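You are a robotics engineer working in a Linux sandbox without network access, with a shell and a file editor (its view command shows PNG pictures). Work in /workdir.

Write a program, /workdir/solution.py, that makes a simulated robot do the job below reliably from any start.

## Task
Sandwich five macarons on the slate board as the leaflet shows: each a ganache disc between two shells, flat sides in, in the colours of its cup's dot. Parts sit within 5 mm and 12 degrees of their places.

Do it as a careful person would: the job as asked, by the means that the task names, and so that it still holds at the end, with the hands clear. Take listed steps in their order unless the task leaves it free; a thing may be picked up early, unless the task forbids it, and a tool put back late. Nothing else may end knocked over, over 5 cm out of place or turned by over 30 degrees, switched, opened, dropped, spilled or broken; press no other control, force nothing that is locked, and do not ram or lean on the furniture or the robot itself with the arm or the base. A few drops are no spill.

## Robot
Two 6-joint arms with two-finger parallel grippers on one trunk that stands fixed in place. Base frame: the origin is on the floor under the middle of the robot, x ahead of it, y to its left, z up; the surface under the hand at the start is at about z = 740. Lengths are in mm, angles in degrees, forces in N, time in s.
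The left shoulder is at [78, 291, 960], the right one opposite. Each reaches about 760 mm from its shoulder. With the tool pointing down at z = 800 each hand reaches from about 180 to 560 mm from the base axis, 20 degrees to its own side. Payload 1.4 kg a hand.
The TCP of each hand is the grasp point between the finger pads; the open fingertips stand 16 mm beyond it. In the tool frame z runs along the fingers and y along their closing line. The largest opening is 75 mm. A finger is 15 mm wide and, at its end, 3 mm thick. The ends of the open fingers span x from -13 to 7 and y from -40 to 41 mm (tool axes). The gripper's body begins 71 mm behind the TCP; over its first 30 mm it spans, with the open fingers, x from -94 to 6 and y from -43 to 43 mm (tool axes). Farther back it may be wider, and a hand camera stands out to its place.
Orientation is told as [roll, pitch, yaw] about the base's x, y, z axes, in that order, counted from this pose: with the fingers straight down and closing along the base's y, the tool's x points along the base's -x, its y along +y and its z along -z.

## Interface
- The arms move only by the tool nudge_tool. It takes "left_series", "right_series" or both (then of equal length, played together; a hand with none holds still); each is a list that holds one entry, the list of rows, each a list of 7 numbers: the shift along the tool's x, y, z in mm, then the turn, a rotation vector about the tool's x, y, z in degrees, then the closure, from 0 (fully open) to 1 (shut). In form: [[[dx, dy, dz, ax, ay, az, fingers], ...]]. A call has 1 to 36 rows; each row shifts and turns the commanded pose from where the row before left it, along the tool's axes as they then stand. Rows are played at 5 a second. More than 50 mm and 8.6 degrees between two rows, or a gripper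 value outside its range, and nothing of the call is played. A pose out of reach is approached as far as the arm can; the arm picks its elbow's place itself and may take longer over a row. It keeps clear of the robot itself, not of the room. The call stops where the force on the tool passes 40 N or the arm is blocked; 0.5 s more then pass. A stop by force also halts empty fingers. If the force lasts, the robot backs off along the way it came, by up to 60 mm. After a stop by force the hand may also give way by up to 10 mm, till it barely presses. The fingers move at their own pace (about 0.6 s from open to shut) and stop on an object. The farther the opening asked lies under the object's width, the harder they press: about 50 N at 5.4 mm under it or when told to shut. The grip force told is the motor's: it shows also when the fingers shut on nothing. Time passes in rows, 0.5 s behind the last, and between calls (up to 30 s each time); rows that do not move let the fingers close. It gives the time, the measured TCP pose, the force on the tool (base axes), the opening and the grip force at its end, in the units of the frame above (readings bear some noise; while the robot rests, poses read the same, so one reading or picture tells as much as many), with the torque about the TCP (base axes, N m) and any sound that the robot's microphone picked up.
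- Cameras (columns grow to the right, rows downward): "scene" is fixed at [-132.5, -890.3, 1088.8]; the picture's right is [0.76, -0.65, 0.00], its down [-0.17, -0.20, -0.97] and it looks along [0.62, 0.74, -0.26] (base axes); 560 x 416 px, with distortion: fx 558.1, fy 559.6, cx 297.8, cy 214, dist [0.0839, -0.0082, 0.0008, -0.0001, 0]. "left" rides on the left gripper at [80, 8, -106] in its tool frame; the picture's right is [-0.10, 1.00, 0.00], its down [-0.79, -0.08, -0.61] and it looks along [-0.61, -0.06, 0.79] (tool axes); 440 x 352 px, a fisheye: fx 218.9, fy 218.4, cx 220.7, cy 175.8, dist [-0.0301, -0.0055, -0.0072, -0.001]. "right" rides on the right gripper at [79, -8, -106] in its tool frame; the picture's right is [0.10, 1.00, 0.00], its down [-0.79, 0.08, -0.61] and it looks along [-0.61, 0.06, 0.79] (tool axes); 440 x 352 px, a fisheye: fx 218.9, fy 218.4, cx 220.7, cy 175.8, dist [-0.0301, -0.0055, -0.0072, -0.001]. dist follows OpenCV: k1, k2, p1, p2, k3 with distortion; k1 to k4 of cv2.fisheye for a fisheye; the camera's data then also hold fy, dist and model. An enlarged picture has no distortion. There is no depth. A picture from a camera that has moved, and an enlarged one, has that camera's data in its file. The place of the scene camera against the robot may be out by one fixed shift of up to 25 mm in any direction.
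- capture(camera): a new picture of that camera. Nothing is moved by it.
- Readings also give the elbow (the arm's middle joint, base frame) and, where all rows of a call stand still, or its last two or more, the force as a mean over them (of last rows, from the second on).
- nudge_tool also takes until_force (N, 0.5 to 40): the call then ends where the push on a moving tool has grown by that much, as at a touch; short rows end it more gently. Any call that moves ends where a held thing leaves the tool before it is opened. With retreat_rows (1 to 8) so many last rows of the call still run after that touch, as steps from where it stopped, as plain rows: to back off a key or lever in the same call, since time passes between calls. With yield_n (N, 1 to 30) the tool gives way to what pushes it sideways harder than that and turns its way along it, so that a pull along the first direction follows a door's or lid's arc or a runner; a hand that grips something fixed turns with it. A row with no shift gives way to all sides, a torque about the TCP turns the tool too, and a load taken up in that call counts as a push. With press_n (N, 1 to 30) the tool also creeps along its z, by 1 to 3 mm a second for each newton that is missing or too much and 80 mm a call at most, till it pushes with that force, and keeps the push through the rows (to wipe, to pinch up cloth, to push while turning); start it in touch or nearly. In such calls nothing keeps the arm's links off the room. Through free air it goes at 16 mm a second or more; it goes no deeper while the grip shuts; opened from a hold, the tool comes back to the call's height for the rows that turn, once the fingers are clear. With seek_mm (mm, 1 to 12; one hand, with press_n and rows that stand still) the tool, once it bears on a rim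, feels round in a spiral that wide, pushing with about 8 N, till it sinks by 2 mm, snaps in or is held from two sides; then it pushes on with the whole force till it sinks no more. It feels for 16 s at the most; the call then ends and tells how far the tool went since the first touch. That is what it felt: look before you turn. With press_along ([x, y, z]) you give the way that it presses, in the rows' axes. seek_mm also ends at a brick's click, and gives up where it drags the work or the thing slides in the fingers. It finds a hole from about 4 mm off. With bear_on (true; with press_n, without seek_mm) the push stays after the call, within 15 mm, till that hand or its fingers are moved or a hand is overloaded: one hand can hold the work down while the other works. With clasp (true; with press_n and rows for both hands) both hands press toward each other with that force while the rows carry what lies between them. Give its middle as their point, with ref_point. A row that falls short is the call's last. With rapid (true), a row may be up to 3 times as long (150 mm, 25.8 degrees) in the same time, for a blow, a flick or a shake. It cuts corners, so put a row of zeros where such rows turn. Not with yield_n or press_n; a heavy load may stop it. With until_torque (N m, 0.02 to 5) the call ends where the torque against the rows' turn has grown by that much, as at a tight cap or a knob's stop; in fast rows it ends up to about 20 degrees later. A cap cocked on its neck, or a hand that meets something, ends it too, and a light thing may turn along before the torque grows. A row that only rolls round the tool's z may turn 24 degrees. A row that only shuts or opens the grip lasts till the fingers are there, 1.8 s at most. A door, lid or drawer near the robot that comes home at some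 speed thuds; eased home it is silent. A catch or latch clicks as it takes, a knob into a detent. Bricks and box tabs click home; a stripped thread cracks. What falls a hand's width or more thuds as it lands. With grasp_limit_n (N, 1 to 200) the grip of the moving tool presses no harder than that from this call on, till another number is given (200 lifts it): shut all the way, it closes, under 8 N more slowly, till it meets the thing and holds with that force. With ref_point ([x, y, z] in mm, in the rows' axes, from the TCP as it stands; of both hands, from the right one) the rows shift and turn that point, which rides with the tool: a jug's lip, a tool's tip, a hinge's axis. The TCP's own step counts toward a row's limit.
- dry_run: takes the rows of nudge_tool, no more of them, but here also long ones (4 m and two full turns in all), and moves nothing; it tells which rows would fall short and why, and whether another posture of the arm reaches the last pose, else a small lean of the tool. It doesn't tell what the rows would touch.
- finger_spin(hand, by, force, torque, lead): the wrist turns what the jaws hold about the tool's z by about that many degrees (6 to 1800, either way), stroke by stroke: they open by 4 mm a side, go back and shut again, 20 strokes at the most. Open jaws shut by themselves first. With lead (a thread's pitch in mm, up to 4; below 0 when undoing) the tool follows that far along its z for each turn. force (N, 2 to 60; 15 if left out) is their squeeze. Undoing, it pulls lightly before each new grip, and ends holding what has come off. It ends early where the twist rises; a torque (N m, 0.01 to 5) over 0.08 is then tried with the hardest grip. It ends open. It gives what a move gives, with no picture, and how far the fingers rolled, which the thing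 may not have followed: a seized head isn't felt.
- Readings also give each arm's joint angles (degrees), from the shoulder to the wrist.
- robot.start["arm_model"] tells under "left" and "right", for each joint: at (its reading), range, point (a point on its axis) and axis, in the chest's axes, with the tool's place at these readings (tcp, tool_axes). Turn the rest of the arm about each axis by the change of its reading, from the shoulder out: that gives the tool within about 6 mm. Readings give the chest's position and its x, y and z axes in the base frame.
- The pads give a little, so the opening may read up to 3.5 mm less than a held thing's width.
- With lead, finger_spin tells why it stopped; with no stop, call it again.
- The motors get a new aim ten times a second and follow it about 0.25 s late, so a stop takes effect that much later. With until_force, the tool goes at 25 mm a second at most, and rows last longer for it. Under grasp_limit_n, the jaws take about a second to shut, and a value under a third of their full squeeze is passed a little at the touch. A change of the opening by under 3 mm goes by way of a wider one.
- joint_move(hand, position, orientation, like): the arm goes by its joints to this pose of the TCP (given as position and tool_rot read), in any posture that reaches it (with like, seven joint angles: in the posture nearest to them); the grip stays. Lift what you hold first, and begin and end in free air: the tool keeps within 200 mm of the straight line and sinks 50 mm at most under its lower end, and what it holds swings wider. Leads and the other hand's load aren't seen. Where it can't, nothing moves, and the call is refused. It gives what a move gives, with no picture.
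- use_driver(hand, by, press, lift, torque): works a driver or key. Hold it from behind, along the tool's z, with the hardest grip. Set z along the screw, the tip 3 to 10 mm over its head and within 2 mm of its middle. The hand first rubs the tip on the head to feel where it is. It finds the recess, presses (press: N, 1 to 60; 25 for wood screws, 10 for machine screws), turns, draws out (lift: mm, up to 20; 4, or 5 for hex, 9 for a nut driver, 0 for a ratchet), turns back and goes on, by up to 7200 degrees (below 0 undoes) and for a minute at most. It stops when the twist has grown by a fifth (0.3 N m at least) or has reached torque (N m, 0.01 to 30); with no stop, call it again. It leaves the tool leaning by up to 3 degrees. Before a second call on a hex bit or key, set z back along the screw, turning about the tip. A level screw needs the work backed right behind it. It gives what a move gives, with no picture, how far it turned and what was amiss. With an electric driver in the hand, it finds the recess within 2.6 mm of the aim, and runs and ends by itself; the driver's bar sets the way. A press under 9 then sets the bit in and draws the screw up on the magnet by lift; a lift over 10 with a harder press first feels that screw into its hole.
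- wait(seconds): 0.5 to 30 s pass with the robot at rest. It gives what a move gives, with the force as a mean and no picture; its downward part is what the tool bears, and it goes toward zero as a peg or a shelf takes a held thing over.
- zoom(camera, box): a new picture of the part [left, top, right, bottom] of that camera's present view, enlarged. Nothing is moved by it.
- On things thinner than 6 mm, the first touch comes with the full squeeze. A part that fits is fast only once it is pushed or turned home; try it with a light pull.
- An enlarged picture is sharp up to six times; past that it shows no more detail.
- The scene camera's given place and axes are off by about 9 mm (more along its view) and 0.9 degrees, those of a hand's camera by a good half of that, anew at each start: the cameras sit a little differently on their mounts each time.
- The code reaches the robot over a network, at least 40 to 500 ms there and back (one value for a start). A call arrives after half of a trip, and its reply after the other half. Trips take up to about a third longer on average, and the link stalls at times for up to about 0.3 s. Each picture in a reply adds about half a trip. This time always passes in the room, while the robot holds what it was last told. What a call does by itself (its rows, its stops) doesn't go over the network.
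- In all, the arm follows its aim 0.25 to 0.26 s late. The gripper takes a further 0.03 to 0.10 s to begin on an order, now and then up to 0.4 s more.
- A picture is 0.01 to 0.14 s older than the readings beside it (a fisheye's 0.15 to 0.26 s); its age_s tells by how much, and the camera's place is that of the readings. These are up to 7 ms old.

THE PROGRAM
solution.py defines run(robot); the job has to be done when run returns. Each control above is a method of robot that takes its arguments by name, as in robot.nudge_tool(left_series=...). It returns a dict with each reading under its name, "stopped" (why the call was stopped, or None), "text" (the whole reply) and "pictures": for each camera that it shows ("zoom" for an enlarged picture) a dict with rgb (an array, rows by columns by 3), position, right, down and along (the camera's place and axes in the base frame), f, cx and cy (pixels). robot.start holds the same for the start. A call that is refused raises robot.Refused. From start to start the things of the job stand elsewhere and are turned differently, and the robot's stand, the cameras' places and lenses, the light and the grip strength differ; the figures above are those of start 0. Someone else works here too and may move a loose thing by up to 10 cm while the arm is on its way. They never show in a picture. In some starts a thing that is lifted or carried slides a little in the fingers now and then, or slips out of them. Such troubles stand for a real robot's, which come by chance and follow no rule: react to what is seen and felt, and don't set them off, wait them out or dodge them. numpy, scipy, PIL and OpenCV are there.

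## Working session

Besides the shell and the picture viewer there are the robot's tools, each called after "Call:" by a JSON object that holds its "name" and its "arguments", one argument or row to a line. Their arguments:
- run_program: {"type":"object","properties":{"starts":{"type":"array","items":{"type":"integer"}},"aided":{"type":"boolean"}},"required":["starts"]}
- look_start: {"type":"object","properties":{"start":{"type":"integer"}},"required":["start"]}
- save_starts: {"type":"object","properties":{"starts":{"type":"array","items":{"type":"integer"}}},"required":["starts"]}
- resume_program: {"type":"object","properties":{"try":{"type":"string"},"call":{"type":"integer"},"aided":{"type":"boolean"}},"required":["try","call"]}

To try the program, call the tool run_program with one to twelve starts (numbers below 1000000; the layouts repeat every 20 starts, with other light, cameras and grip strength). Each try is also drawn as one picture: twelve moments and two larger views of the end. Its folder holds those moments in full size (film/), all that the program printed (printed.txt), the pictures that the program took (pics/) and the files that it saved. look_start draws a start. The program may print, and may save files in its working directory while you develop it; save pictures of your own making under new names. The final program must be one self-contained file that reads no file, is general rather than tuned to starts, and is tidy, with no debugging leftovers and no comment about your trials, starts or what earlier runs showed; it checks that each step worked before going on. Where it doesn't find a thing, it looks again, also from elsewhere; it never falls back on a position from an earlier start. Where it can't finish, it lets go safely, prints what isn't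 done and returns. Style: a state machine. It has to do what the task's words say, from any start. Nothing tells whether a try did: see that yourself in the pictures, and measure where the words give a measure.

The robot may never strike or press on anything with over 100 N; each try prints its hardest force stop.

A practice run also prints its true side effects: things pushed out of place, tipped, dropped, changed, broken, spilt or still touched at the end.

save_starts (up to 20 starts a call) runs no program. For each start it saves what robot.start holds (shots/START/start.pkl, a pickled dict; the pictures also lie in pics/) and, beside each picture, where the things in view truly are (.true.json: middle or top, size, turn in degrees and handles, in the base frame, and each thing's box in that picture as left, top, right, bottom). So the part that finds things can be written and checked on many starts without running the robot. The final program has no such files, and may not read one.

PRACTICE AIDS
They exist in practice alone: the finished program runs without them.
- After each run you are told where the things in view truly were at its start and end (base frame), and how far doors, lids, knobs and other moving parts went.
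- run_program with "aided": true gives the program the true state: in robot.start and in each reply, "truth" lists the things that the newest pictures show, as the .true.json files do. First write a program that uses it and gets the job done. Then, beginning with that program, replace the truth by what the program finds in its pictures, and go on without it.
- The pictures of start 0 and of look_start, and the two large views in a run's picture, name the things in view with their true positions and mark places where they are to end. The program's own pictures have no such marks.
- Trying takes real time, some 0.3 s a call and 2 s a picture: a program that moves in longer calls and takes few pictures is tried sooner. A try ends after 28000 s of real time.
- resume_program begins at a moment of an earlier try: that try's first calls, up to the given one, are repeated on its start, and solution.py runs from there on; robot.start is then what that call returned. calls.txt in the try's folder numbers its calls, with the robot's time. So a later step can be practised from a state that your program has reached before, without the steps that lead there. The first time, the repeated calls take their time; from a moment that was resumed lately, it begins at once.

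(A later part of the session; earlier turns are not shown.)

Call:
{"name": "run_program", "arguments": {
  "starts": [201,203,209,125,132,135,202,109,212,213,214,215],
  "aided": true
}}

```text
start 201: the program ran to its end; ended at 659 s after 419 calls; force stops 0; side effects: none; picture: runs/028_start201/film.png
truly, at the start (base frame, mm): slate board middle [413.0, -183.0, 749.0], turned -91.0 degrees; green shell middle [479.0, 107.0, 749.0], turned 86.0 degrees; chocolate ganache disc middle [409.0, -584.0, 748.0], turned 179.0 degrees; green shell middle [484.0, 174.0, 749.0], turned -94.0 degrees; yellow shell middle [279.0, 121.0, 749.0], turned 86.0 degrees; mango ganache disc middle [362.0, -506.0, 748.0], turned -97.0 degrees; yellow shell middle [283.0, 189.0, 749.0], turned -94.0 degrees; purple shell middle [412.0, 111.0, 749.0], turned 86.0 degrees; vanilla ganache disc middle [353.0, -571.0, 748.0], turned -97.0 degrees; purple shell middle [417.0, 179.0, 749.0], turned -94.0 degrees; brown shell middle [546.0, 102.0, 749.0], turned 86.0 degrees; caramel ganache disc middle [494.0, -523.0, 748.0], turned -97.0 degrees; brown shell middle [551.0, 170.0, 749.0], turned -94.0 degrees; blue shell middle [345.0, 116.0, 749.0], turned 86.0 degrees; raspberry ganache disc middle [428.0, -514.0, 748.0], turned -97.0 degrees; blue shell middle [350.0, 184.0, 749.0], turned -94.0 degrees
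truly, at the end (base frame, mm): slate board middle [413.0, -183.0, 749.0], turned -91.0 degrees; green shell middle [427.0, -51.0, 759.0], turned 65.0 degrees; chocolate ganache disc middle [427.0, -51.0, 768.0], turned -107.0 degrees; green shell middle [429.0, -52.0, 778.0], turned -120.0 degrees; yellow shell middle [427.0, -117.0, 759.0], turned 49.0 degrees; mango ganache disc middle [427.0, -117.0, 768.0], turned -37.0 degrees; yellow shell middle [428.0, -117.0, 778.0], turned -136.0 degrees; purple shell middle [426.0, -183.0, 759.0], turned 52.0 degrees; vanilla ganache disc middle [427.0, -183.0, 768.0], turned -41.0 degrees; purple shell middle [426.0, -183.0, 778.0], turned -146.0 degrees; brown shell middle [425.0, -249.0, 759.0], turned 14.0 degrees; caramel ganache disc middle [426.0, -249.0, 768.0], turned -62.0 degrees; brown shell middle [427.0, -250.0, 778.0], turned -158.0 degrees; blue shell middle [425.0, -315.0, 759.0], turned 30.0 degrees; raspberry ganache disc middle [424.0, -316.0, 768.0], turned -70.0 degrees; blue shell middle [424.0, -315.0, 778.0], turned -155.0 degrees

start 203: the program ran to its end; ended at 785 s after 493 calls; force stops 0; side effects: none; picture: runs/028_start203/film.png
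truly, at the start (base frame, mm): slate board middle [432.0, -184.0, 749.0], turned 83.0 degrees; green shell middle [617.0, 113.0, 749.0], turned 99.0 degrees; chocolate ganache disc middle [448.0, -533.0, 748.0], turned -101.0 degrees; green shell middle [606.0, 181.0, 749.0], turned -81.0 degrees; yellow shell middle [418.0, 83.0, 749.0], turned 99.0 degrees; mango ganache disc middle [394.0, -456.0, 748.0], turned -101.0 degrees; yellow shell middle [408.0, 150.0, 749.0], turned -81.0 degrees; purple shell middle [551.0, 103.0, 749.0], turned 99.0 degrees; vanilla ganache disc middle [382.0, -521.0, 748.0], turned -101.0 degrees; purple shell middle [540.0, 170.0, 749.0], turned -81.0 degrees; brown shell middle [683.0, 123.0, 749.0], turned 99.0 degrees; caramel ganache disc middle [526.0, -480.0, 748.0], turned -101.0 degrees; brown shell middle [673.0, 191.0, 749.0], turned -81.0 degrees; blue shell middle [484.0, 93.0, 749.0], turned 99.0 degrees; raspberry ganache disc middle [467.0, -479.0, 748.0], turned 78.0 degrees; blue shell middle [459.0, 170.0, 749.0], turned 96.0 degrees
truly, at the end (base frame, mm): slate board middle [432.0, -184.0, 749.0], turned 83.0 degrees; green shell middle [404.0, -314.0, 759.0], turned 39.0 degrees; green shell middle [403.0, -315.0, 778.0], turned -147.0 degrees; yellow shell middle [412.0, -248.0, 759.0], turned 61.0 degrees; mango ganache disc middle [412.0, -249.0, 768.0], turned -69.0 degrees; yellow shell middle [411.0, -247.0, 778.0], turned -125.0 degrees; purple shell middle [419.0, -183.0, 759.0], turned 55.0 degrees; vanilla ganache disc middle [420.0, -182.0, 768.0], turned -49.0 degrees; purple shell middle [419.0, -183.0, 778.0], turned -124.0 degrees; brown shell middle [426.0, -117.0, 759.0], turned 65.0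 degrees; caramel ganache disc middle [425.0, -118.0, 768.0], turned -54.0 degrees; brown shell middle [427.0, -118.0, 778.0], turned -127.0 degrees; blue shell middle [434.0, -52.0, 759.0], turned 81.0 degrees; raspberry ganache disc middle [433.0, -53.0, 768.0], turned 134.0 degrees; blue shell middle [434.0, -51.0, 778.0], turned 87.0 degrees; ganache tray middle [454.0, -501.0, 744.0], turned -100.0 degrees

start 209: the program ran to its end; ended at 960 s after 534 calls; force stops 0; side effects: none; picture: runs/028_start209/film.png
truly, at the start (base frame, mm): slate board middle [433.0, -241.0, 749.0], turned -106.0 degrees; green shell middle [583.0, 113.0, 749.0], turned 86.0 degrees; chocolate ganache disc middle [544.0, -563.0, 748.0], turned -88.0 degrees; green shell middle [588.0, 181.0, 749.0], turned -94.0 degrees; yellow shell middle [383.0, 128.0, 749.0], turned 86.0 degrees; mango ganache disc middle [474.0, -499.0, 748.0], turned -88.0 degrees; yellow shell middle [388.0, 196.0, 749.0], turned -94.0 degrees; purple shell middle [516.0, 118.0, 749.0], turned 86.0 degrees; vanilla ganache disc middle [477.0, -565.0, 748.0], turned -88.0 degrees; purple shell middle [521.0, 186.0, 749.0], turned -94.0 degrees; brown shell middle [650.0, 108.0, 749.0], turned 86.0 degrees; caramel ganache disc middle [608.0, -495.0, 748.0], turned -88.0 degrees; brown shell middle [655.0, 176.0, 749.0], turned -94.0 degrees; blue shell middle [449.0, 123.0, 749.0], turned 86.0 degrees; raspberry ganache disc middle [541.0, -497.0, 748.0], turned -88.0 degrees; blue shell middle [454.0, 191.0, 749.0], turned -94.0 degrees
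truly, at the end (base frame, mm): slate board middle [433.0, -241.0, 749.0], turned -106.0 degrees; green shell middle [481.0, -117.0, 759.0], turned 18.0 degrees; chocolate ganache disc middle [483.0, -116.0, 768.0], turned -36.0 degrees; green shell middle [484.0, -116.0, 778.0], turned -141.0 degrees; yellow shell middle [464.0, -181.0, 759.0], turned 49.0 degrees; mango ganache disc middle [463.0, -180.0, 768.0], turned -46.0 degrees; yellow shell middle [464.0, -181.0, 778.0], turned -142.0 degrees; purple shell middle [446.0, -244.0, 759.0], turned 33.0 degrees; vanilla ganache disc middle [449.0, -244.0, 768.0], turned -48.0 degrees; purple shell middle [448.0, -244.0, 778.0], turned -154.0 degrees; brown shell middle [428.0, -307.0, 759.0], turned 37.0 degrees; caramel ganache disc middle [429.0, -307.0, 768.0], turned -71.0 degrees; brown shell middle [429.0, -309.0, 778.0], turned -165.0 degrees; blue shell middle [410.0, -371.0, 759.0], turned 28.0 degrees; raspberry ganache disc middle [409.0, -371.0, 768.0], turned -77.0 degrees; blue shell middle [411.0, -373.0, 778.0], turned -173.0 degrees

start 125: the program ran to its end; ended at 786 s after 431 calls; force stops 0; side effects: none; picture: runs/028_start125/film.png
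truly, at the start (base frame, mm): slate board middle [342.0, -207.0, 749.0], turned -91.0 degrees; green shell middle [483.0, 93.0, 749.0], turned 89.0 degrees; chocolate ganache disc middle [357.0, -599.0, 748.0], turned -84.0 degrees; green shell middle [484.0, 161.0, 749.0], turned -91.0 degrees; yellow shell middle [282.0, 98.0, 749.0], turned 89.0 degrees; mango ganache disc middle [283.0, -541.0, 748.0], turned -84.0 degrees; yellow shell middle [284.0, 166.0, 749.0], turned -91.0 degrees; purple shell middle [416.0, 95.0, 749.0], turned 89.0 degrees; vanilla ganache disc middle [290.0, -606.0, 748.0], turned -84.0 degrees; purple shell middle [417.0, 163.0, 749.0], turned -91.0 degrees; brown shell middle [550.0, 92.0, 749.0], turned 89.0 degrees; caramel ganache disc middle [432.0, -507.0, 748.0], turned -20.0 degrees; brown shell middle [551.0, 160.0, 749.0], turned -91.0 degrees; blue shell middle [349.0, 96.0, 749.0], turned 89.0 degrees; raspberry ganache disc middle [350.0, -533.0, 748.0], turned -84.0 degrees; blue shell middle [350.0, 164.0, 749.0], turned -91.0 degrees
truly, at the end (base frame, mm): slate board middle [342.0, -207.0, 749.0], turned -91.0 degrees; green shell middle [357.0, -76.0, 759.0], turned 33.0 degrees; chocolate ganache disc middle [358.0, -74.0, 768.0], turned 1.0 degrees; green shell middle [357.0, -74.0, 778.0], turned -126.0 degrees; yellow shell middle [356.0, -141.0, 759.0], turned 56.0 degrees; mango ganache disc middle [356.0, -140.0, 768.0], turned 8.0 degrees; yellow shell middle [358.0, -141.0, 778.0], turned -128.0 degrees; purple shell middle [355.0, -207.0, 759.0], turned 58.0 degrees; vanilla ganache disc middle [357.0, -206.0, 768.0], turned -12.0 degrees; purple shell middle [355.0, -208.0, 778.0], turned -131.0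 degrees; brown shell middle [354.0, -273.0, 759.0], turned 21.0 degrees; caramel ganache disc middle [355.0, -273.0, 768.0], turned 14.0 degrees; brown shell middle [355.0, -274.0, 778.0], turned -164.0 degrees; blue shell middle [353.0, -339.0, 759.0], turned 24.0 degrees; raspberry ganache disc middle [354.0, -339.0, 768.0], turned -52.0 degrees; blue shell middle [354.0, -340.0, 778.0], turned -165.0 degrees

start 132: the program ran to its end; ended at 853 s after 502 calls; force stops 0; side effects: none; picture: runs/028_start132/film.png
truly, at the start (base frame, mm): slate board middle [367.0, -222.0, 749.0], turned -87.0 degrees; green shell middle [434.0, 97.0, 749.0], turned 91.0 degrees; chocolate ganache disc middle [428.0, -575.0, 748.0], turned -104.0 degrees; green shell middle [433.0, 164.0, 749.0], turned -89.0 degrees; yellow shell middle [234.0, 92.0, 749.0], turned 91.0 degrees; mango ganache disc middle [363.0, -485.0, 748.0], turned -136.0 degrees; yellow shell middle [232.0, 160.0, 749.0], turned -89.0 degrees; purple shell middle [367.0, 95.0, 749.0], turned 91.0 degrees; vanilla ganache disc middle [363.0, -558.0, 748.0], turned -104.0 degrees; purple shell middle [366.0, 163.0, 749.0], turned -89.0 degrees; brown shell middle [501.0, 98.0, 749.0], turned 91.0 degrees; caramel ganache disc middle [512.0, -518.0, 748.0], turned -58.0 degrees; brown shell middle [500.0, 166.0, 749.0], turned -89.0 degrees; blue shell middle [301.0, 93.0, 749.0], turned 91.0 degrees; raspberry ganache disc middle [444.0, -511.0, 748.0], turned -104.0 degrees; blue shell middle [299.0, 161.0, 749.0], turned -89.0 degrees
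truly, at the end (base frame, mm): slate board middle [367.0, -222.0, 749.0], turned -87.0 degrees; green shell middle [373.0, -89.0, 759.0], turned 83.0 degrees; chocolate ganache disc middle [373.0, -88.0, 768.0], turned -32.0 degrees; green shell middle [373.0, -89.0, 778.0], turned -121.0 degrees; yellow shell middle [376.0, -155.0, 759.0], turned 109.0 degrees; mango ganache disc middle [364.0, -294.0, 764.0], turned -122.0 degrees; purple shell middle [381.0, -221.0, 759.0], turned 52.0 degrees; vanilla ganache disc middle [381.0, -221.0, 768.0], turned -45.0 degrees; purple shell middle [381.0, -223.0, 778.0], turned -132.0 degrees; brown shell middle [391.0, -288.0, 761.0], turned -27.0 degrees; caramel ganache disc middle [365.0, -487.0, 748.0], turned -46.0 degrees; brown shell middle [500.0, 166.0, 749.0], turned -89.0 degrees; blue shell middle [388.0, -353.0, 759.0], turned 22.0 degrees; raspberry ganache disc middle [388.0, -354.0, 768.0], turned -85.0 degrees; blue shell middle [388.0, -353.0, 778.0], turned -163.0 degrees; folded t-shirt middle [98.0, 535.0, 771.0], turned -89.0 degrees
Not done: the brown lower shell is not in its place; the brown lower shell could not be brought there.
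Not done: the mango ganache is not in its place; the mango ganache was lost from sight.
Not done: the caramel ganache is not in its place; the brown lower shell could not be brought there.
Not done: the yellow upper shell is not in its place; the mango ganache was lost from sight.
Not done: the brown upper shell is not in its place; the brown lower shell could not be brought there.

start 135: the program ran to its end; ended at 758 s after 456 calls; force stops 0; side effects: none; picture: runs/028_start135/film.png
truly, at the start (base frame, mm): slate board middle [474.0, -255.0, 749.0], turned -91.0 degrees; green shell middle [602.0, 44.0, 749.0], turned 92.0 degrees; chocolate ganache disc middle [512.0, -638.0, 748.0], turned -92.0 degrees; green shell middle [600.0, 112.0, 749.0], turned -88.0 degrees; yellow shell middle [402.0, 37.0, 749.0], turned 92.0 degrees; mango ganache disc middle [453.0, -554.0, 748.0], turned 163.0 degrees; yellow shell middle [399.0, 105.0, 749.0], turned -88.0 degrees; purple shell middle [536.0, 42.0, 749.0], turned 92.0 degrees; vanilla ganache disc middle [445.0, -636.0, 748.0], turned -92.0 degrees; purple shell middle [533.0, 110.0, 749.0], turned -88.0 degrees; brown shell middle [669.0, 47.0, 749.0], turned 92.0 degrees; caramel ganache disc middle [581.0, -575.0, 748.0], turned -92.0 degrees; brown shell middle [667.0, 115.0, 749.0], turned -88.0 degrees; blue shell middle [469.0, 39.0, 749.0], turned 92.0 degrees; raspberry ganache disc middle [515.0, -572.0, 748.0], turned -92.0 degrees; blue shell middle [466.0, 107.0, 749.0], turned -88.0 degrees
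truly, at the end (base frame, mm): slate board middle [474.0, -255.0, 749.0], turned -91.0 degrees; green shell middle [490.0, -122.0, 759.0], turned 57.0 degrees; chocolate ganache disc middle [492.0, -122.0, 768.0], turned -31.0 degrees; green shell middle [490.0, -123.0, 778.0], turned -130.0 degrees; yellow shell middle [489.0, -189.0, 759.0], turned 61.0 degrees; mango ganache disc middle [491.0, -188.0, 768.0], turned -133.0 degrees; yellow shell middle [488.0, -189.0, 778.0], turned -123.0 degrees; purple shell middle [488.0, -254.0, 759.0], turned 62.0 degrees; purple shell middle [487.0, -256.0, 778.0], turned -144.0 degrees; brown shell middle [486.0, -321.0, 759.0], turned 27.0 degrees; caramel ganache disc middle [485.0, -321.0, 768.0], turned -66.0 degrees; brown shell middle [486.0, -322.0, 778.0], turned -161.0 degrees; blue shell middle [484.0, -387.0, 759.0], turned 40.0 degrees; raspberry ganache disc middle [485.0, -386.0, 768.0], turned -71.0 degrees; blue shell middle [390.0, -159.0, 745.0], turned -144.0 degrees; folded t-shirt middle [248.0, 485.0, 771.0], turned -89.0 degrees
Not done: the blue upper shell is not in its place; the blue upper shell lies the wrong side up.

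start 202: the program ran to its end; ended at 792 s after 467 calls; force stops 0; side effects: none; picture: runs/028_start202/film.png
truly, at the start (base frame, mm): slate board middle [472.0, -213.0, 749.0], turned -85.0 degrees; green shell middle [522.0, 90.0, 749.0], turned 81.0 degrees; chocolate ganache disc middle [479.0, -574.0, 748.0], turned -91.0 degrees; green shell middle [533.0, 158.0, 749.0], turned -99.0 degrees; yellow shell middle [324.0, 122.0, 749.0], turned 81.0 degrees; mango ganache disc middle [414.0, -507.0, 748.0], turned -91.0 degrees; yellow shell middle [334.0, 189.0, 749.0], turned -99.0 degrees; purple shell middle [456.0, 101.0, 749.0], turned 81.0 degrees; vanilla ganache disc middle [412.0, -573.0, 748.0], turned -91.0 degrees; purple shell middle [467.0, 168.0, 749.0], turned -99.0 degrees; brown shell middle [588.0, 80.0, 749.0], turned 81.0 degrees; caramel ganache disc middle [548.0, -509.0, 748.0], turned -91.0 degrees; brown shell middle [599.0, 147.0, 749.0], turned -99.0 degrees; blue shell middle [390.0, 111.0, 749.0], turned 81.0 degrees; raspberry ganache disc middle [474.0, -489.0, 748.0], turned 115.0 degrees; blue shell middle [400.0, 178.0, 749.0], turned -99.0 degrees
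truly, at the end (base frame, mm): slate board middle [472.0, -213.0, 749.0], turned -85.0 degrees; green shell middle [474.0, -80.0, 759.0], turned 63.0 degrees; chocolate ganache disc middle [473.0, -80.0, 768.0], turned -30.0 degrees; green shell middle [474.0, -81.0, 778.0], turned -125.0 degrees; yellow shell middle [480.0, -146.0, 759.0], turned 44.0 degrees; mango ganache disc middle [480.0, -146.0, 768.0], turned -41.0 degrees; yellow shell middle [479.0, -146.0, 778.0], turned -140.0 degrees; purple shell middle [485.0, -212.0, 759.0], turned 48.0 degrees; vanilla ganache disc middle [488.0, -211.0, 768.0], turned -42.0 degrees; purple shell middle [485.0, -212.0, 778.0], turned -160.0 degrees; brown shell middle [491.0, -278.0, 759.0], turned 16.0 degrees; caramel ganache disc middle [494.0, -278.0, 768.0], turned -65.0 degrees; brown shell middle [491.0, -277.0, 778.0], turned -170.0 degrees; blue shell middle [497.0, -343.0, 759.0], turned 24.0 degrees; raspberry ganache disc middle [496.0, -343.0, 768.0], turned 164.0 degrees; blue shell middle [496.0, -344.0, 778.0], turned -176.0 degrees

start 109: the program ran to its end; ended at 887 s after 514 calls; force stops 0; side effects: none; picture: runs/028_start109/film.png
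truly, at the start (base frame, mm): slate board middle [433.0, -241.0, 749.0], turned -106.0 degrees; green shell middle [583.0, 113.0, 749.0], turned 86.0 degrees; chocolate ganache disc middle [544.0, -563.0, 748.0], turned -88.0 degrees; green shell middle [588.0, 181.0, 749.0], turned -94.0 degrees; yellow shell middle [383.0, 128.0, 749.0], turned 86.0 degrees; mango ganache disc middle [475.0, -499.0, 748.0], turned -88.0 degrees; yellow shell middle [388.0, 196.0, 749.0], turned -94.0 degrees; purple shell middle [516.0, 118.0, 749.0], turned 86.0 degrees; vanilla ganache disc middle [477.0, -565.0, 748.0], turned -88.0 degrees; purple shell middle [521.0, 186.0, 749.0], turned -94.0 degrees; brown shell middle [650.0, 108.0, 749.0], turned 86.0 degrees; caramel ganache disc middle [608.0, -495.0, 748.0], turned -88.0 degrees; brown shell middle [655.0, 176.0, 749.0], turned -94.0 degrees; blue shell middle [449.0, 123.0, 749.0], turned 86.0 degrees; raspberry ganache disc middle [542.0, -497.0, 748.0], turned -88.0 degrees; blue shell middle [454.0, 191.0, 749.0], turned -94.0 degrees
truly, at the end (base frame, mm): slate board middle [433.0, -241.0, 749.0], turned -106.0 degrees; green shell middle [481.0, -117.0, 759.0], turned 17.0 degrees; chocolate ganache disc middle [483.0, -117.0, 768.0], turned -37.0 degrees; green shell middle [481.0, -117.0, 778.0], turned -139.0 degrees; yellow shell middle [464.0, -180.0, 759.0], turned 51.0 degrees; mango ganache disc middle [465.0, -180.0, 768.0], turned -46.0 degrees; yellow shell middle [464.0, -181.0, 778.0], turned -141.0 degrees; purple shell middle [446.0, -244.0, 759.0], turned 36.0 degrees; vanilla ganache disc middle [448.0, -243.0, 768.0], turned -48.0 degrees; purple shell middle [447.0, -244.0, 778.0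], turned -154.0 degrees; brown shell middle [428.0, -308.0, 759.0], turned 37.0 degrees; caramel ganache disc middle [429.0, -307.0, 768.0], turned -70.0 degrees; brown shell middle [430.0, -309.0, 778.0], turned -165.0 degrees; blue shell middle [411.0, -371.0, 759.0], turned 28.0 degrees; raspberry ganache disc middle [411.0, -371.0, 768.0], turned -77.0 degrees; blue shell middle [411.0, -373.0, 778.0], turned -172.0 degrees

start 212: the program ran to its end; ended at 690 s after 423 calls; force stops 0; side effects: none; picture: runs/028_start212/film.png
truly, at the start (base frame, mm): slate board middle [367.0, -222.0, 749.0], turned -87.0 degrees; green shell middle [434.0, 97.0, 749.0], turned 91.0 degrees; chocolate ganache disc middle [428.0, -575.0, 748.0], turned -104.0 degrees; green shell middle [433.0, 164.0, 749.0], turned -89.0 degrees; yellow shell middle [234.0, 92.0, 749.0], turned 91.0 degrees; mango ganache disc middle [363.0, -485.0, 748.0], turned -136.0 degrees; yellow shell middle [232.0, 160.0, 749.0], turned -89.0 degrees; purple shell middle [367.0, 95.0, 749.0], turned 91.0 degrees; vanilla ganache disc middle [363.0, -558.0, 748.0], turned -104.0 degrees; purple shell middle [366.0, 163.0, 749.0], turned -89.0 degrees; brown shell middle [501.0, 98.0, 749.0], turned 91.0 degrees; caramel ganache disc middle [512.0, -518.0, 748.0], turned -58.0 degrees; brown shell middle [500.0, 166.0, 749.0], turned -89.0 degrees; blue shell middle [301.0, 93.0, 749.0], turned 91.0 degrees; raspberry ganache disc middle [444.0, -511.0, 748.0], turned -104.0 degrees; blue shell middle [299.0, 161.0, 749.0], turned -89.0 degrees
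truly, at the end (base frame, mm): slate board middle [367.0, -222.0, 749.0], turned -87.0 degrees; green shell middle [373.0, -89.0, 759.0], turned 80.0 degrees; chocolate ganache disc middle [374.0, -88.0, 768.0], turned -32.0 degrees; green shell middle [373.0, -89.0, 778.0], turned -121.0 degrees; yellow shell middle [377.0, -155.0, 759.0], turned 109.0 degrees; mango ganache disc middle [377.0, -156.0, 768.0], turned -78.0 degrees; yellow shell middle [377.0, -154.0, 778.0], turned -95.0 degrees; purple shell middle [380.0, -221.0, 759.0], turned 53.0 degrees; purple shell middle [380.0, -222.0, 778.0], turned -132.0 degrees; brown shell middle [384.0, -287.0, 759.0], turned 0.0 degrees; caramel ganache disc middle [384.0, -287.0, 768.0], turned -30.0 degrees; brown shell middle [386.0, -289.0, 778.0], turned -158.0 degrees; blue shell middle [388.0, -353.0, 759.0], turned 21.0 degrees; raspberry ganache disc middle [388.0, -352.0, 768.0], turned -66.0 degrees; blue shell middle [388.0, -353.0, 778.0], turned -163.0 degrees; folded t-shirt middle [98.0, 535.0, 771.0], turned -89.0 degrees

start 213: the program ran to its end; ended at 744 s after 482 calls; force stops 0; side effects: none; picture: runs/028_start213/film.png
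truly, at the start (base frame, mm): slate board middle [339.0, -118.0, 749.0], turned -87.0 degrees; green shell middle [418.0, 216.0, 749.0], turned 86.0 degrees; chocolate ganache disc middle [424.0, -485.0, 748.0], turned -93.0 degrees; green shell middle [422.0, 301.0, 749.0], turned 63.0 degrees; yellow shell middle [218.0, 229.0, 749.0], turned 86.0 degrees; mango ganache disc middle [361.0, -415.0, 748.0], turned -93.0 degrees; yellow shell middle [222.0, 297.0, 749.0], turned -94.0 degrees; purple shell middle [351.0, 221.0, 749.0], turned 86.0 degrees; vanilla ganache disc middle [357.0, -481.0, 748.0], turned -93.0 degrees; purple shell middle [356.0, 288.0, 749.0], turned -94.0 degrees; brown shell middle [485.0, 212.0, 749.0], turned 86.0 degrees; caramel ganache disc middle [494.0, -422.0, 748.0], turned -93.0 degrees; brown shell middle [490.0, 280.0, 749.0], turned -94.0 degrees; blue shell middle [285.0, 225.0, 749.0], turned 86.0 degrees; raspberry ganache disc middle [428.0, -419.0, 748.0], turned -93.0 degrees; blue shell middle [289.0, 293.0, 749.0], turned -94.0 degrees
truly, at the end (base frame, mm): slate board middle [339.0, -118.0, 749.0], turned -87.0 degrees; green shell middle [345.0, 14.0, 759.0], turned 54.0 degrees; chocolate ganache disc middle [346.0, 15.0, 768.0], turned -18.0 degrees; green shell middle [344.0, 15.0, 778.0], turned -27.0 degrees; yellow shell middle [349.0, -51.0, 759.0], turned 60.0 degrees; mango ganache disc middle [349.0, -52.0, 768.0], turned -31.0 degrees; yellow shell middle [349.0, -52.0, 778.0], turned -156.0 degrees; purple shell middle [352.0, -118.0, 759.0], turned 46.0 degrees; vanilla ganache disc middle [354.0, -117.0, 768.0], turned -31.0 degrees; purple shell middle [351.0, -116.0, 778.0], turned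 -146.0 degrees; brown shell middle [356.0, -184.0, 759.0], turned 25.0 degrees; caramel ganache disc middle [357.0, -183.0, 768.0], turned -58.0 degrees; brown shell middle [358.0, -184.0, 778.0], turned -145.0 degrees; blue shell middle [359.0, -250.0, 759.0], turned 25.0 degrees; raspberry ganache disc middle [359.0, -249.0, 768.0], turned -97.0 degrees; blue shell middle [357.0, -251.0, 778.0], turned 117.0 degrees

start 214: the program ran to its end; ended at 899 s after 522 calls; force stops 0; side effects: none; picture: runs/028_start214/film.png
truly, at the start (base frame, mm): slate board middle [451.0, -194.0, 749.0], turned -79.0 degrees; green shell middle [615.0, 77.0, 749.0], turned 91.0 degrees; chocolate ganache disc middle [433.0, -571.0, 748.0], turned 142.0 degrees; green shell middle [614.0, 145.0, 749.0], turned -89.0 degrees; yellow shell middle [414.0, 73.0, 749.0], turned 91.0 degrees; mango ganache disc middle [362.0, -491.0, 748.0], turned -87.0 degrees; yellow shell middle [413.0, 141.0, 749.0], turned -89.0 degrees; purple shell middle [548.0, 76.0, 749.0], turned 91.0 degrees; vanilla ganache disc middle [365.0, -557.0, 748.0], turned -87.0 degrees; purple shell middle [547.0, 144.0, 749.0], turned -89.0 degrees; brown shell middle [682.0, 79.0, 749.0], turned 91.0 degrees; caramel ganache disc middle [495.0, -485.0, 748.0], turned -87.0 degrees; brown shell middle [681.0, 147.0, 749.0], turned -89.0 degrees; blue shell middle [481.0, 74.0, 749.0], turned 91.0 degrees; raspberry ganache disc middle [428.0, -488.0, 748.0], turned -87.0 degrees; blue shell middle [480.0, 142.0, 749.0], turned -89.0 degrees
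truly, at the end (base frame, mm): slate board middle [451.0, -194.0, 749.0], turned -79.0 degrees; green shell middle [439.0, -62.0, 759.0], turned 86.0 degrees; chocolate ganache disc middle [439.0, -61.0, 768.0], turned -131.0 degrees; green shell middle [439.0, -62.0, 778.0], turned -89.0 degrees; yellow shell middle [451.0, -126.0, 759.0], turned 69.0 degrees; mango ganache disc middle [452.0, -126.0, 768.0], turned -28.0 degrees; yellow shell middle [453.0, -128.0, 778.0], turned -117.0 degrees; purple shell middle [464.0, -192.0, 759.0], turned 94.0 degrees; vanilla ganache disc middle [467.0, -190.0, 768.0], turned -29.0 degrees; purple shell middle [465.0, -191.0, 778.0], turned -109.0 degrees; brown shell middle [477.0, -256.0, 759.0], turned 72.0 degrees; caramel ganache disc middle [477.0, -257.0, 768.0], turned -56.0 degrees; brown shell middle [478.0, -256.0, 778.0], turned -122.0 degrees; blue shell middle [490.0, -321.0, 759.0], turned 44.0 degrees; raspberry ganache disc middle [490.0, -321.0, 768.0], turned -61.0 degrees; blue shell middle [491.0, -321.0, 778.0], turned -124.0 degrees

start 215: the program ran to its end; ended at 804 s after 477 calls; force stops 0; side effects: none; picture: runs/028_start215/film.png
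truly, at the start (base frame, mm): slate board middle [474.0, -255.0, 749.0], turned -91.0 degrees; green shell middle [602.0, 44.0, 749.0], turned 92.0 degrees; chocolate ganache disc middle [512.0, -638.0, 748.0], turned -92.0 degrees; green shell middle [600.0, 112.0, 749.0], turned -88.0 degrees; yellow shell middle [402.0, 37.0, 749.0], turned 92.0 degrees; mango ganache disc middle [453.0, -554.0, 748.0], turned 163.0 degrees; yellow shell middle [399.0, 105.0, 749.0], turned -88.0 degrees; purple shell middle [536.0, 42.0, 749.0], turned 92.0 degrees; vanilla ganache disc middle [445.0, -636.0, 748.0], turned -92.0 degrees; purple shell middle [533.0, 110.0, 749.0], turned -88.0 degrees; brown shell middle [669.0, 47.0, 749.0], turned 92.0 degrees; caramel ganache disc middle [581.0, -575.0, 748.0], turned -92.0 degrees; brown shell middle [667.0, 115.0, 749.0], turned -88.0 degrees; blue shell middle [469.0, 39.0, 749.0], turned 92.0 degrees; raspberry ganache disc middle [515.0, -572.0, 748.0], turned -92.0 degrees; blue shell middle [466.0, 107.0, 749.0], turned -88.0 degrees
truly, at the end (base frame, mm): slate board middle [475.0, -255.0, 749.0], turned -91.0 degrees; green shell middle [490.0, -123.0, 759.0], turned 56.0 degrees; chocolate ganache disc middle [491.0, -122.0, 768.0], turned -32.0 degrees; green shell middle [489.0, -123.0, 778.0], turned -119.0 degrees; yellow shell middle [489.0, -189.0, 759.0], turned 55.0 degrees; mango ganache disc middle [490.0, -189.0, 768.0], turned -133.0 degrees; yellow shell middle [490.0, -189.0, 778.0], turned -124.0 degrees; purple shell middle [488.0, -255.0, 759.0], turned 61.0 degrees; purple shell middle [489.0, -256.0, 778.0], turned -111.0 degrees; brown shell middle [486.0, -321.0, 759.0], turned 28.0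 degrees; caramel ganache disc middle [485.0, -321.0, 768.0], turned -66.0 degrees; brown shell middle [487.0, -321.0, 778.0], turned -148.0 degrees; blue shell middle [485.0, -387.0, 759.0], turned 37.0 degrees; raspberry ganache disc middle [484.0, -386.0, 768.0], turned -72.0 degrees; blue shell middle [484.0, -388.0, 778.0], turned -146.0 degrees; folded t-shirt middle [248.0, 485.0, 771.0], turned -89.0 degrees
```

```bash
cd /workdir && R=$(ls runs | grep ^028); python3 score.py $R; python3 t50.py $R; cat t50.py; cat t72.py
```

```text
start109 l2.4>1.6 g1.1>1.1 u1.6>1.6 | l1.7>1.3 g1.5>1.5 u0.3>0.3 | l1.2>0.7 g3.4>2.7 u1.3>1.3 | l0.3>0.3 g1.7>1.7 u2.4>2.4 | l0.8>1.5 g1.5>1.5 u2.0>2.0
start125 l1.1>1.1 g2.3>1.3 u3.6>1.5 | l0.7>0.7 g0.7>1.4 u1.4>1.4 | l0.6>0.6 g1.9>1.9 u0.9>0.9 | l2.5>0.4 g0.7>0.7 u1.0>1.0 | l2.0>0.3 g0.8>0.8 u1.1>1.1
start132 l1.6>0.7 g1.6>1.6 u0.7>0.7 | l1.1>1.1 g - >21.1 u - > -  | l0.9>0.6 g0.6>0.6 u1.8>1.8 | l1.9>7.1 g - > -  u - > -  | l1.4>0.6 g1.1>1.1 u0.6>0.6
start135 l1.7>1.3 g2.5>2.5 u0.3>0.3 | l1.8>0.4 g2.7>2.7 u0.7>0.7 | l1.3>1.3 g2.8>4.7 u0.9>0.9 | l0.8>0.4 g1.4>1.4 u0.8>0.8 | l1.2>1.2 g1.2>1.2 u - > - 
start201 l1.8>1.8 g1.8>1.8 u0.8>0.8 | l1.4>0.7 g0.7>0.7 u0.4>0.4 | l1.3>0.6 g0.6>0.6 u0.6>0.6 | l1.4>0.4 g0.7>0.7 u1.8>1.8 | l0.3>0.8 g0.3>0.8 u0.3>0.3
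start202 l0.3>0.3 g1.0>1.0 u0.7>0.7 | l1.7>0.3 g0.3>0.3 u0.7>0.7 | l0.9>0.5 g2.7>2.7 u0.5>0.5 | l1.3>0.5 g0.5>2.8 u5.8>0.6 | l1.0>0.3 g2.0>1.0 u1.2>1.2
start203 l2.2>1.6 g1.5>2.2 u1.7>1.7 | l1.8>1.4 g1.8>1.8 u1.0>1.0 | l1.7>0.8 g1.4>1.4 u0.8>0.8 | l1.7>0.7 g2.0>2.0 u1.2>1.2 | l0.7>1.0 g2.4>2.4 u0.8>0.8
start209 l4.1>1.6 g0.9>1.9 u2.5>2.5 | l0.3>0.3 g2.2>1.7 u0.3>0.3 | l1.3>0.7 g3.1>3.1 u2.1>2.1 | l0.9>1.2 g0.3>1.7 u1.5>1.5 | l0.7>0.7 g0.8>0.8 u2.0>2.0
start212 l1.7>0.7 g1.5>1.5 u0.7>0.7 | l1.2>0.4 g0.6>0.6 u1.4>1.4 | l1.5>0.6 g1.4>1.4 u0.9>0.9 | l1.2>0.2 g0.2>0.2 u2.7>2.7 | l0.4>0.6 g1.3>1.3 u0.6>0.6
start213 l1.6>0.8 g0.6>0.6 u1.6>1.6 | l0.4>0.4 g0.6>0.6 u0.6>0.6 | l0.6>0.9 g1.5>1.5 u2.0>2.0 | l0.8>0.8 g0.2>1.1 u6.2>2.2 | l3.0>1.0 g0.4>0.4 u3.0>3.0
start214 l2.8>0.2 g1.9>0.9 u0.2>0.2 | l0.7>0.9 g0.7>0.7 u1.9>1.9 | l1.4>0.6 g3.1>3.1 u0.9>0.9 | l0.3>0.3 g0.8>0.8 u1.2>1.2 | l0.6>0.6 g0.6>0.6 u1.6>1.6
start215 l1.3>0.8 g1.3>1.3 u1.8>1.8 | l0.4>0.7 g1.4>0.4 u0.4>0.4 | l0.9>0.6 g1.5>0.6 u0.9>0.9 | l1.3>1.4 g2.4>2.4 u0.4>0.4 | l1.4>1.2 g1.7>2.5 u2.3>2.3
-- 028_start109
-- 028_start125
-- 028_start132
203 move r 12 {} t 350.4 F [1.4, -1.1, -0.7] w 25.9 0.1 stopped in row 9 ( [([364.0, -294.0, 764.0], 21)] seek_p............ choose
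-- 028_start135
321 move r 17 {} t 504.0 F [0.8, 1.5, 0.3] w 28.3 0.0 stopped in row 13 (r [([484.0, -387.0, 759.0], 180), ([390.0, -159.0, 745.0], 180)] seek_p. choose approa swap choose approa swap choose approa
-- 028_start201
-- 028_start202
-- 028_start203
-- 028_start209
-- 028_start212
-- 028_start213
-- 028_start214
-- 028_start215
from lib import *
np.set_printoptions(precision=0)
for run in sys.argv[1:]:
    R=records(run); L=open(f'runs/{run}/log.txt').read().splitlines(); print('--',run)
    for i,l in enumerate(L):
        if 'FAULT drop' in l or 'thing left' in l:
            col=l.split()[2] if 'FAULT' in l else [x for x in L[:i] if x.startswith('==')][-1].split()[2]
            n=next(int(x.split()[1]) for x in L[i:] if x.startswith(' pic'))
            seq=[]
            for x in L[i+1:]:
                if x.startswith('=='):
                    if x.split()[2]!=col and seq and x.split()[1]!='CHOOSE': break
                    seq.append(x.split()[1][:6].lower())
                elif x.startswith(' pic') and seq and seq[-1].startswith('seek'): seq[-1]+='.'
            print(n,l.strip()[:70].replace('FAULT drop ',''),[(t['centre'],t['tilt']) for t in R[n][2]['truth'] if t['name'].startswith(col)],' '.join(seq[:9]))
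# every grasp: kind, width, force, residual width, outcome
import re,sys,glob,numpy as np,pickle
np.set_printoptions(precision=2,suppress=True,linewidth=200)
num=lambda s:np.array([float(x) for x in re.findall(r'-?\d+\.?\d*',s)])
G=[]
for f in sorted(glob.glob('runs/0*/log.txt')):
    run=f.split('/')[1]
    if run<'014': continue
    L=open(f).read().splitlines()
    for i,l in enumerate(L):
        if not l.startswith('== GRASP'): continue
        kind=l.split()[3]; col=l.split()[2]; g=None; ws=[]; out='?'; to=None; n=0
        for x in L[i+1:]:
            if x.startswith('== ') and x.split()[1] not in('CARRY',):
                out=x.split()[1]; break
            if 'FAULT drop' in x: out='fault'; break
            m=re.match(r'   to \[(.*?)\] (-?\d+) (-?\d+) miss \[(.*?)\]',x)
            if m and g is None: to=(num(m[1]),float(m[2]),float(m[3]),num(m[4]))
            m=re.match(r' move (\w) (\d+) (.*?) t (\S+) F \[(.*?)\] w (\S+) (\S+) (.*)',x)
            if m:
                if g is None and 'grasp_limit' in m[3]: g=(float(m[6]),float(m[7]),num(m[5])[2],m[1],float(m[4]))
                elif g is not None: ws.append((float(m[6]),'left the tool' in m[8],float(m[4])))
        if g and to: G.append(dict(run=run,kind=kind,col=col,w=g[0],f=g[1],fz=g[2],side=g[3],t=g[4],ws=ws,out=out,to=to))
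pickle.dump(G,open('grasps.pkl','wb'))
for k in('lower','ganache','upper'):
    A=[g for g in G if g['kind']==k and g['w']>34]; w=np.array([g['w'] for g in A]); f=np.array([g['f'] for g in A])
    p=np.polyfit(f,w,1); r=w-np.polyval(p,f); print(k,len(A),p,np.percentile(r,[1,5,25,50,75,95,99]))
    for g,x in zip(A,r):
        if g['out'] not in('AIM','fault') : print('  ',g['run'],g['col'],g['side'],g['t'],'w',g['w'],g['f'],'res %.2f'%x,'Fz',g['fz'],'pitch',g['to'][2],'miss',g['to'][3],g['out'],g['ws'][:3])
print([ (g['run'],g['kind'],g['w']) for g in G if g['w']<=34])
```

```bash
cd /workdir && cat src/e_hand.py src/g_plan.py
```

```text
# --------------------------------------------------------------------- hands

@dataclass
class Stance:
    """Where the fingertips are, which way the hand faces and how far its fingers lean forward."""
    tip: np.ndarray
    yaw: float
    pitch: float

    @property
    def rot(self):
        return attitude(self.yaw, self.pitch)

    def at(self, z):
        return Stance(at_height(self.tip, z), self.yaw, self.pitch)


def stance_of(x, y, z, yaw, pitch):
    return Stance(np.array([x, y, z], float), yaw, pitch)


def camera_axes(picture):
    return Rotation.from_matrix(np.array([picture['right'], picture['down'], picture['along']]).T).as_matrix()


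class Hand:
    """One arm with its gripper and its camera."""

    def __init__(self, robot, side):
        self.robot, self.side = robot, side
        self.chain = Chain(robot.start['arm_model'][side], np.array(robot.start['chest position']))
        self.closure = 0.0
        self.lag = np.zeros(6)      # of the joints behind their commands
        self._note(robot.start)
        picture = robot.start['pictures'][side]
        self.gains = white_balance(picture['rgb'])
        self.camera_bias = picture['position'] - (self.read_pos + self.read_rot @ CAMERA_MOUNT[side])
        self.model = Calibration(self.chain, CAMERA_MOUNT[side], self.read_rot.T @ camera_axes(picture),
                                 leads=side == 'right')
        self.park = stance_of(*PARKS[side])
        self.park_angles = self.chain.inverse(self.park.tip, self.park.rot)[0]

    def _note(self, reply):
        self.read_pos = np.array(reply[f'{self.side}_position'], float)
        self.read_rot = Rotation.from_euler('xyz', reply[f'{self.side}_tool_rot'], degrees=True).as_matrix() @ TOOL_DOWN
        self.opening = reply[f'{self.side}_grip_width']
        self.support = reply[f'{self.side}_wrist_force'][2]

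    def angles(self):
        return self.chain.inverse(self.read_pos, self.read_rot)[0]

    def pose(self):
        """The true place of the fingertips and the true tool axes."""
        return self.model.fingertip_pose(self.angles())

    def stance(self):
        tip, rot = self.pose()
        yaw = bearing(np.cross(rot[:, 1], UP))
        return Stance(tip, yaw, float(np.degrees(np.arctan2(rot[:, 2] @ heading(yaw), -rot[2, 2]))))

    def _play(self, rows, **options):
        """Play rows; False if they were stopped or fell short."""
        for first in range(0, len(rows), 36):
            series = [[[*map(float, row), self.closure] for row in rows[first:first + 36]]]
            reply = self.robot.nudge_tool(**{f'{self.side}_series': series}, **options)
            self._note(reply)
            dbg(' move', self.side[0], len(rows), options, 't', reply['clock'], 'F', reply[f'{self.side}_wrist_force'], 'w', self.opening, reply[f'{self.side}_grasp_force'], reply['stopped'] or '', [k for k in reply if 'reach' in k] or '')  #dbg
            if reply['stopped'] or any('out of reach' in key for key in reply):
                return False
        return True

    def _arrival(self, q, stance):
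        """The joint angles at a stance, coming straight from the angles q; notes how the joints will lag there."""
        start_pos, start_rot = self.chain.forward(q)[:2]
        pos, rot = self.model.readings_for(stance.tip, stance.rot)
        share = np.array([[0.5], [0.8], [0.95], [1.0]])
        path = self.chain.inverse(start_pos + (pos - start_pos) * share,
                                  turn(rotvec(rot @ start_rot.T) * share) @ start_rot)[0]
        for step in np.diff([q, *path], axis=0):
            self.lag = np.clip(self.lag - 4 * step, -PLAY, PLAY)
        return path[-1]

    def move(self, stances, pace=1.0, rest=1, **options):
        """Go through these stances on straight lines, easing in and out at each; False if stopped on the way."""
        rows, q = [], self.angles()
        elbow = q[2]
        for stance in stances:
            pos, rot = self.chain.forward(q - self.lag)[:2]
            q = self._arrival(q, stance)
            goal_pos, goal_rot = self.chain.forward(q - self.lag)[:2]
            shift, twist = rot.T @ (goal_pos - pos), rotvec(rot.T @ goal_rot)
            count = int(np.ceil(1.5 * max(norm(shift) / 48, norm(twist) / 8.4, 0.01) / pace))
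            share = np.linspace(0, 1, count + 1)
            share = share ** 2 * (3 - 2 * share)
            rows += [np.r_[turn(twist * a).T @ shift, twist] * (b - a) for a, b in zip(share, share[1:])]
        if min(elbow, q[2]) < STEADY_ELBOW and abs(q[2] - elbow) > 2:
            rest += 13
        done = self._play(rows + [np.zeros(6)] * rest, **options)
        self.lag = np.clip(self.lag + 0.35 * (self.angles() - q), -PLAY, PLAY) if done else np.zeros(6)
        dbg('   to', stance.tip, round(stance.yaw), round(stance.pitch), 'miss', self.pose()[0] - stance.tip)  #dbg
        return done

    def ease_down(self, stance, heights=(4, 1, 0)):
        """Go down through these heights over a stance, each step making up for the last; a touch ends it."""
        in_air = self.support
        for above in heights:
            step = stance.at(stance.tip[2] + above)
            if self.pose()[0][2] > step.tip[2] + 0.7:
                stopped = not self.move([step], 0.2, until_force=STOP_FORCE)
                if stopped or above < 2 and self.support > in_air + TOUCH_FORCE:
                    return

    def set_opening(self, width):
        """The fingers go to this width with the next move."""
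        self.closure = float(np.clip(1 - width / FULL_OPENING, 0, 1))

    def grip(self, width):
        self.set_opening(width)
        self._play([np.zeros(6)] * 2, grasp_limit_n=GRIP_FORCE)

    def look(self, close_up=False):
        if close_up:
            picture = self.robot.zoom(camera=self.side, box=CLOSE_UP)['pictures']['zoom']
        else:
            picture = self.robot.capture(camera=self.side)['pictures'][self.side]
        self.read_rot = camera_axes(picture) @ self.model.mount_rot.T
        self.read_pos = picture['position'] - self.camera_bias - self.read_rot @ self.model.mount_pos
        view = View(picture, self.angles(), self.opening, self.gains)
        self.model.place(view)
        view.block_out()
        return view


# ------------------------------------------------------------------ planning

def grasp_tip(kind, centre, yaw, pitch):
    """Where the fingertips go to hold a part by its widest line (also for stacks of angles)."""
    ahead = np.asarray(5.5 - 0.11 * pitch)[..., None] * heading(yaw)
    return centre - ahead + (TIP_HEIGHT[kind] - HALF_HEIGHT[kind]) * UP


def viewing_height(pitch):
    """The least height over its goal at which the hand's camera still looks down on it."""
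    return max(10.0, 2.4 * (pitch - 25))


@dataclass
class Transfer:
    """One part's way in one hand: to its cup, or to a free spot from where the other hand goes on."""
    part: Part
    hand: Hand
    pitch: float
    spot: np.ndarray
    cost: float


class Planner:
    """Chooses hands, stances and ways that are in reach and clear of everything."""

    def __init__(self, scene, hands):
        self.scene, self.hands = scene, hands
        self.free_up_to = 0.0
        self.failed = []        # (hand, stance) that could not be reached

    def _wall(self):
        """The wall stands somewhere behind the leaflet and behind every place where a part has lain."""
        self.free_up_to = max(self.free_up_to, self.scene.leaflet.centre[0] + 160,
                              *(part.centre[0] + 75 for part in self.scene.known_parts()))
        return self.free_up_to

    @staticmethod
    def _room_to_body(hand, q, balls):
        """The hand's room to the stand, the shoulder and the upper arm, as the robot reckons it from its readings."""
        tcp, rot, joints, _ = hand.chain.forward(q)
        centres = tcp[:, None] + balls[:, :3] @ flip(rot)
        shoulder, elbow = joints[:, 1:2], joints[:, 2:3]
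        arm = [line_distance(centres, shoulder, end) - ARM_RADIUS for end in (elbow, shoulder - 150 * UP)]
        return np.min(np.min([box_distance(centres, *PLATFORM) + 5, *arm], 0) - balls[:, 3], 1)

    def _room(self, hand, tips, rots, opening, carried):
        """For a stack of poses: the arm's room (below 0 if out of reach), the fingers' room and the elbow's bend."""
        q, short = hand.chain.inverse(*hand.model.readings_for(tips, rots, 1), margin=4)
        elbow, *wrist = np.moveaxis(hand.chain.forward(q + hand.model.flaws[:6])[2], 1, 0)[2:]
        arm = np.stack([(elbow + wrist[0]) / 2, *wrist], 1) + hand.model.flaws[9:12]
        fingers = FINGER_BALLS + [0, opening / 2, 0, 0]
        balls = np.vstack([fingers, fingers * [1, -1, 1, 1], BODY_BALLS])
        centres = np.concatenate([tips[:, None] + (balls[:, :3] - FINGERTIP) @ flip(rots), arm], 1)
        radii = np.r_[balls[:, 3], [ARM_RADIUS] * 4]

        leaflet = self.scene.leaflet
        slanted = (centres - at_height(leaflet.centre, TABLE_Z)) @ turn(leaflet.yaw * UP) @ turn([0, LEAFLET_LEAN, 0])
        other = next(h for h in self.hands if h is not hand)
        parked = other.chain.forward(other.park_angles)
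        parked = np.vstack([parked[0], parked[2], (parked[2][1] + parked[2][2]) / 2])
        room = np.min([
            box_distance(slanted, [0, -LEAFLET_HALF_WIDTH, 0], [150, LEAFLET_HALF_WIDTH, LEAFLET_LENGTH]) - 10,
            box_distance(centres, *PLATFORM),
            self._wall() - centres[..., 0],
            np.linalg.norm(centres[..., None, :] - parked, axis=-1).min(-1) - 70,
            np.where(radii > 10, centres[..., 2] - RIM_Z + 5, 99)], 0) - radii
        room = np.min([room.min(1), self._room_to_body(hand, q, balls),
                       np.where(short < 1, q[:, 2] - LEAST_ELBOW, -short)], 0)

        parts = [part for part in self.scene.known_parts()
                 if part is not carried and not (carried and part.placed and part.cup is carried.cup)]
        among = [np.maximum(np.linalg.norm((centres - part.centre)[..., :2], axis=-1) - DIAMETER[part.kind] / 2,
                            centres[..., 2] - part.centre[2] - HALF_HEIGHT[part.kind]) - radii for part in parts]
        return room, np.min([*among, self.scene.slate_distance(centres) - radii], (0, 2)), q[:, 2]

    def ratings(self, hand, part, centre, pitches=PITCHES):
        """For each pitch, the cost of the best way to hold a part at this place, and its yaw."""
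        turns = np.arange(-75.0, 76, 15)
        pitch, yaw = np.meshgrid(pitches, bearing(centre - hand.chain.shoulder) + turns, indexing='ij')
        tips, rots = grasp_tip(part.kind, centre, yaw.ravel(), pitch.ravel()), attitude(yaw.ravel(), pitch.ravel())
        opening = DIAMETER[part.kind] + OPEN_BY
        room, among, bend = self._room(hand, tips, rots, opening, part)
        ledge = np.minimum(*(self.scene.ledge_distance(tips + rots @ [-5, way * opening / 2, 0]) for way in (1, -1)))
        cost = (np.maximum(1 - room / 25, 0) ** 2 * 3 + np.maximum(1 - among / 6, 0) ** 2 * 4
                + np.maximum(LEDGE_ROOM - ledge, 0) + np.maximum(STEADY_ELBOW + 5 - bend, 0) ** 2 / 12)
        cost = np.where((room > 0) & (among > 0), cost, np.inf).reshape(pitch.shape)
        cost = cost + ((pitch - 15) / 12) ** 2 + (turns / 45) ** 2
        for stance in (stance for other, stance in self.failed if other is hand and gap(stance.tip, centre) < 25):
            cost = cost + 4 * ((np.abs(yaw - stance.yaw) < 20) & (np.abs(pitch - stance.pitch) < 8))
        return cost.min(1), yaw[0, cost.argmin(1)]

    def best_yaw(self, hand, part, centre, pitch):
        costs, yaws = self.ratings(hand, part, centre, [pitch])
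        return yaws[0] if np.isfinite(costs[0]) else None

    def free_spots(self, part):
        """Middles for this part on spots of the trays that other parts have left."""
        others = [other.centre for other in self.scene.known_parts() if other is not part]
        return [spot + HALF_HEIGHT[part.kind] * UP for spot in self.scene.free_spots
                if all(gap(spot, centre) > 48 for centre in others)]

    def resting_spot(self, hand, part, pitch):
        """The free spot where this hand can best lay down the part that it holds, or None."""
        rated = [(self.ratings(hand, part, spot, [pitch])[0][0] + gap(spot, part.centre) / 200, spot)
                 for spot in self.free_spots(part)]
        cost, spot = min(rated, key=lambda pair: pair[0], default=(np.inf, None))
        return spot if np.isfinite(cost) else None

    def transfer(self, part, aside=False):
        """The cheapest first leg of a part's way to its cup, or None.  If aside, it leads to a free spot."""
        picks = {hand: self.ratings(hand, part, part.centre)[0] for hand in self.hands}
        flat_view = np.maximum(PITCHES - 25, 0) / 1.8
        places = {hand: self.ratings(hand, part, self.scene.place_of(part))[0] + flat_view for hand in self.hands}
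        options = [(hand, None, picks[hand] + places[hand] + (np.inf if aside else 0)) for hand in self.hands]
        if min(costs.min() for _, _, costs in options) > RELAY_COST:
            for spot in self.free_spots(part):
                stops = {hand: self.ratings(hand, part, spot)[0] for hand in self.hands}
                options += [(first, spot, picks[first] + stops[first] + RELAY_COST + np.min(stops[last] + places[last]))
                            for first, last in itertools.product(self.hands, repeat=2) if gap(spot, part.centre) > 20]
        hand, spot, costs = min(options, key=lambda option: option[2].min())
        return Transfer(part, hand, PITCHES[costs.argmin()], spot, costs.min()) if np.isfinite(costs.min()) else None

    def lookouts(self, place, first):
        """Hands and stances from which to look for something: round its last place first, then everywhere."""
        spots = [at_height(place, HOVER_Z + 50) + [x, y, 0] for x, y in NEARBY_LOOKS]
        spots += [np.array([x, y, HOVER_Z + 70]) + self.scene.leaflet.centre for x, y in TABLE_LOOKS]
        for spot in spots:
            for hand in sorted(self.hands, key=lambda hand: hand is not first):
                yaw, pitch = np.reshape(np.meshgrid([0.0, -30, 30, -60, 60], [10.0, 0, 25]), (2, -1))
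                yaw = yaw + bearing(spot - hand.chain.shoulder)
                room, _, bend = self._room(hand, np.tile(spot, (len(yaw), 1)), attitude(yaw, pitch), FULL_OPENING, None)
                room = np.minimum(room, bend - STEADY_ELBOW)
                if room.max() > 5:
                    best = np.argmax(np.minimum(room, 20))
                    first = hand
                    yield hand, Stance(spot, yaw[best], pitch[best])
                    break

    def _lane(self, hand, y, z):
        """A stance in the free lane in front of the leaflet."""
        tip = np.array([max(self.scene.leaflet.centre[0] - 140, 315), y, z])
        return Stance(tip, 0.7 * bearing(tip - hand.chain.shoulder), 12.0)

    def route(self, hand, goal, carried):
        """Stances that lead to a goal with room to spare, or else with the most room; None if there is none."""
        start = hand.stance()
        a, b = start.tip[1], goal.tip[1]
        detours = [[]] + [[self._lane(hand, y, z) for y in ys] for z in (HOVER_Z, HOVER_Z + 70)
                          for ys in ([(a + b) / 2], [0.75 * a + 0.25 * b], [0.25 * a + 0.75 * b], [a], [b],
                                     [0.75 * a + 0.25 * b, 0.25 * a + 0.75 * b], [a, b])]
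        best, most = None, -4.0
        share = np.linspace(0, 1, 14)[:, None]
        for detour in detours:
            stops = np.array([[*s.tip, s.yaw, s.pitch] for s in [start, *detour, goal]])
            path = np.vstack([p + (q - p) * share for p, q in zip(stops, stops[1:])])
            room, among, _ = self._room(hand, path[:, :3], attitude(path[:, 3], path[:, 4]), hand.opening, carried)
            room = np.minimum(room, 2 * among)
            if room.min() > min(25, room[0] - 2, room[-1] - 2):
                return detour + [goal]
            if room.min() > most:
                best, most = detour + [goal], room.min()
        return best
```

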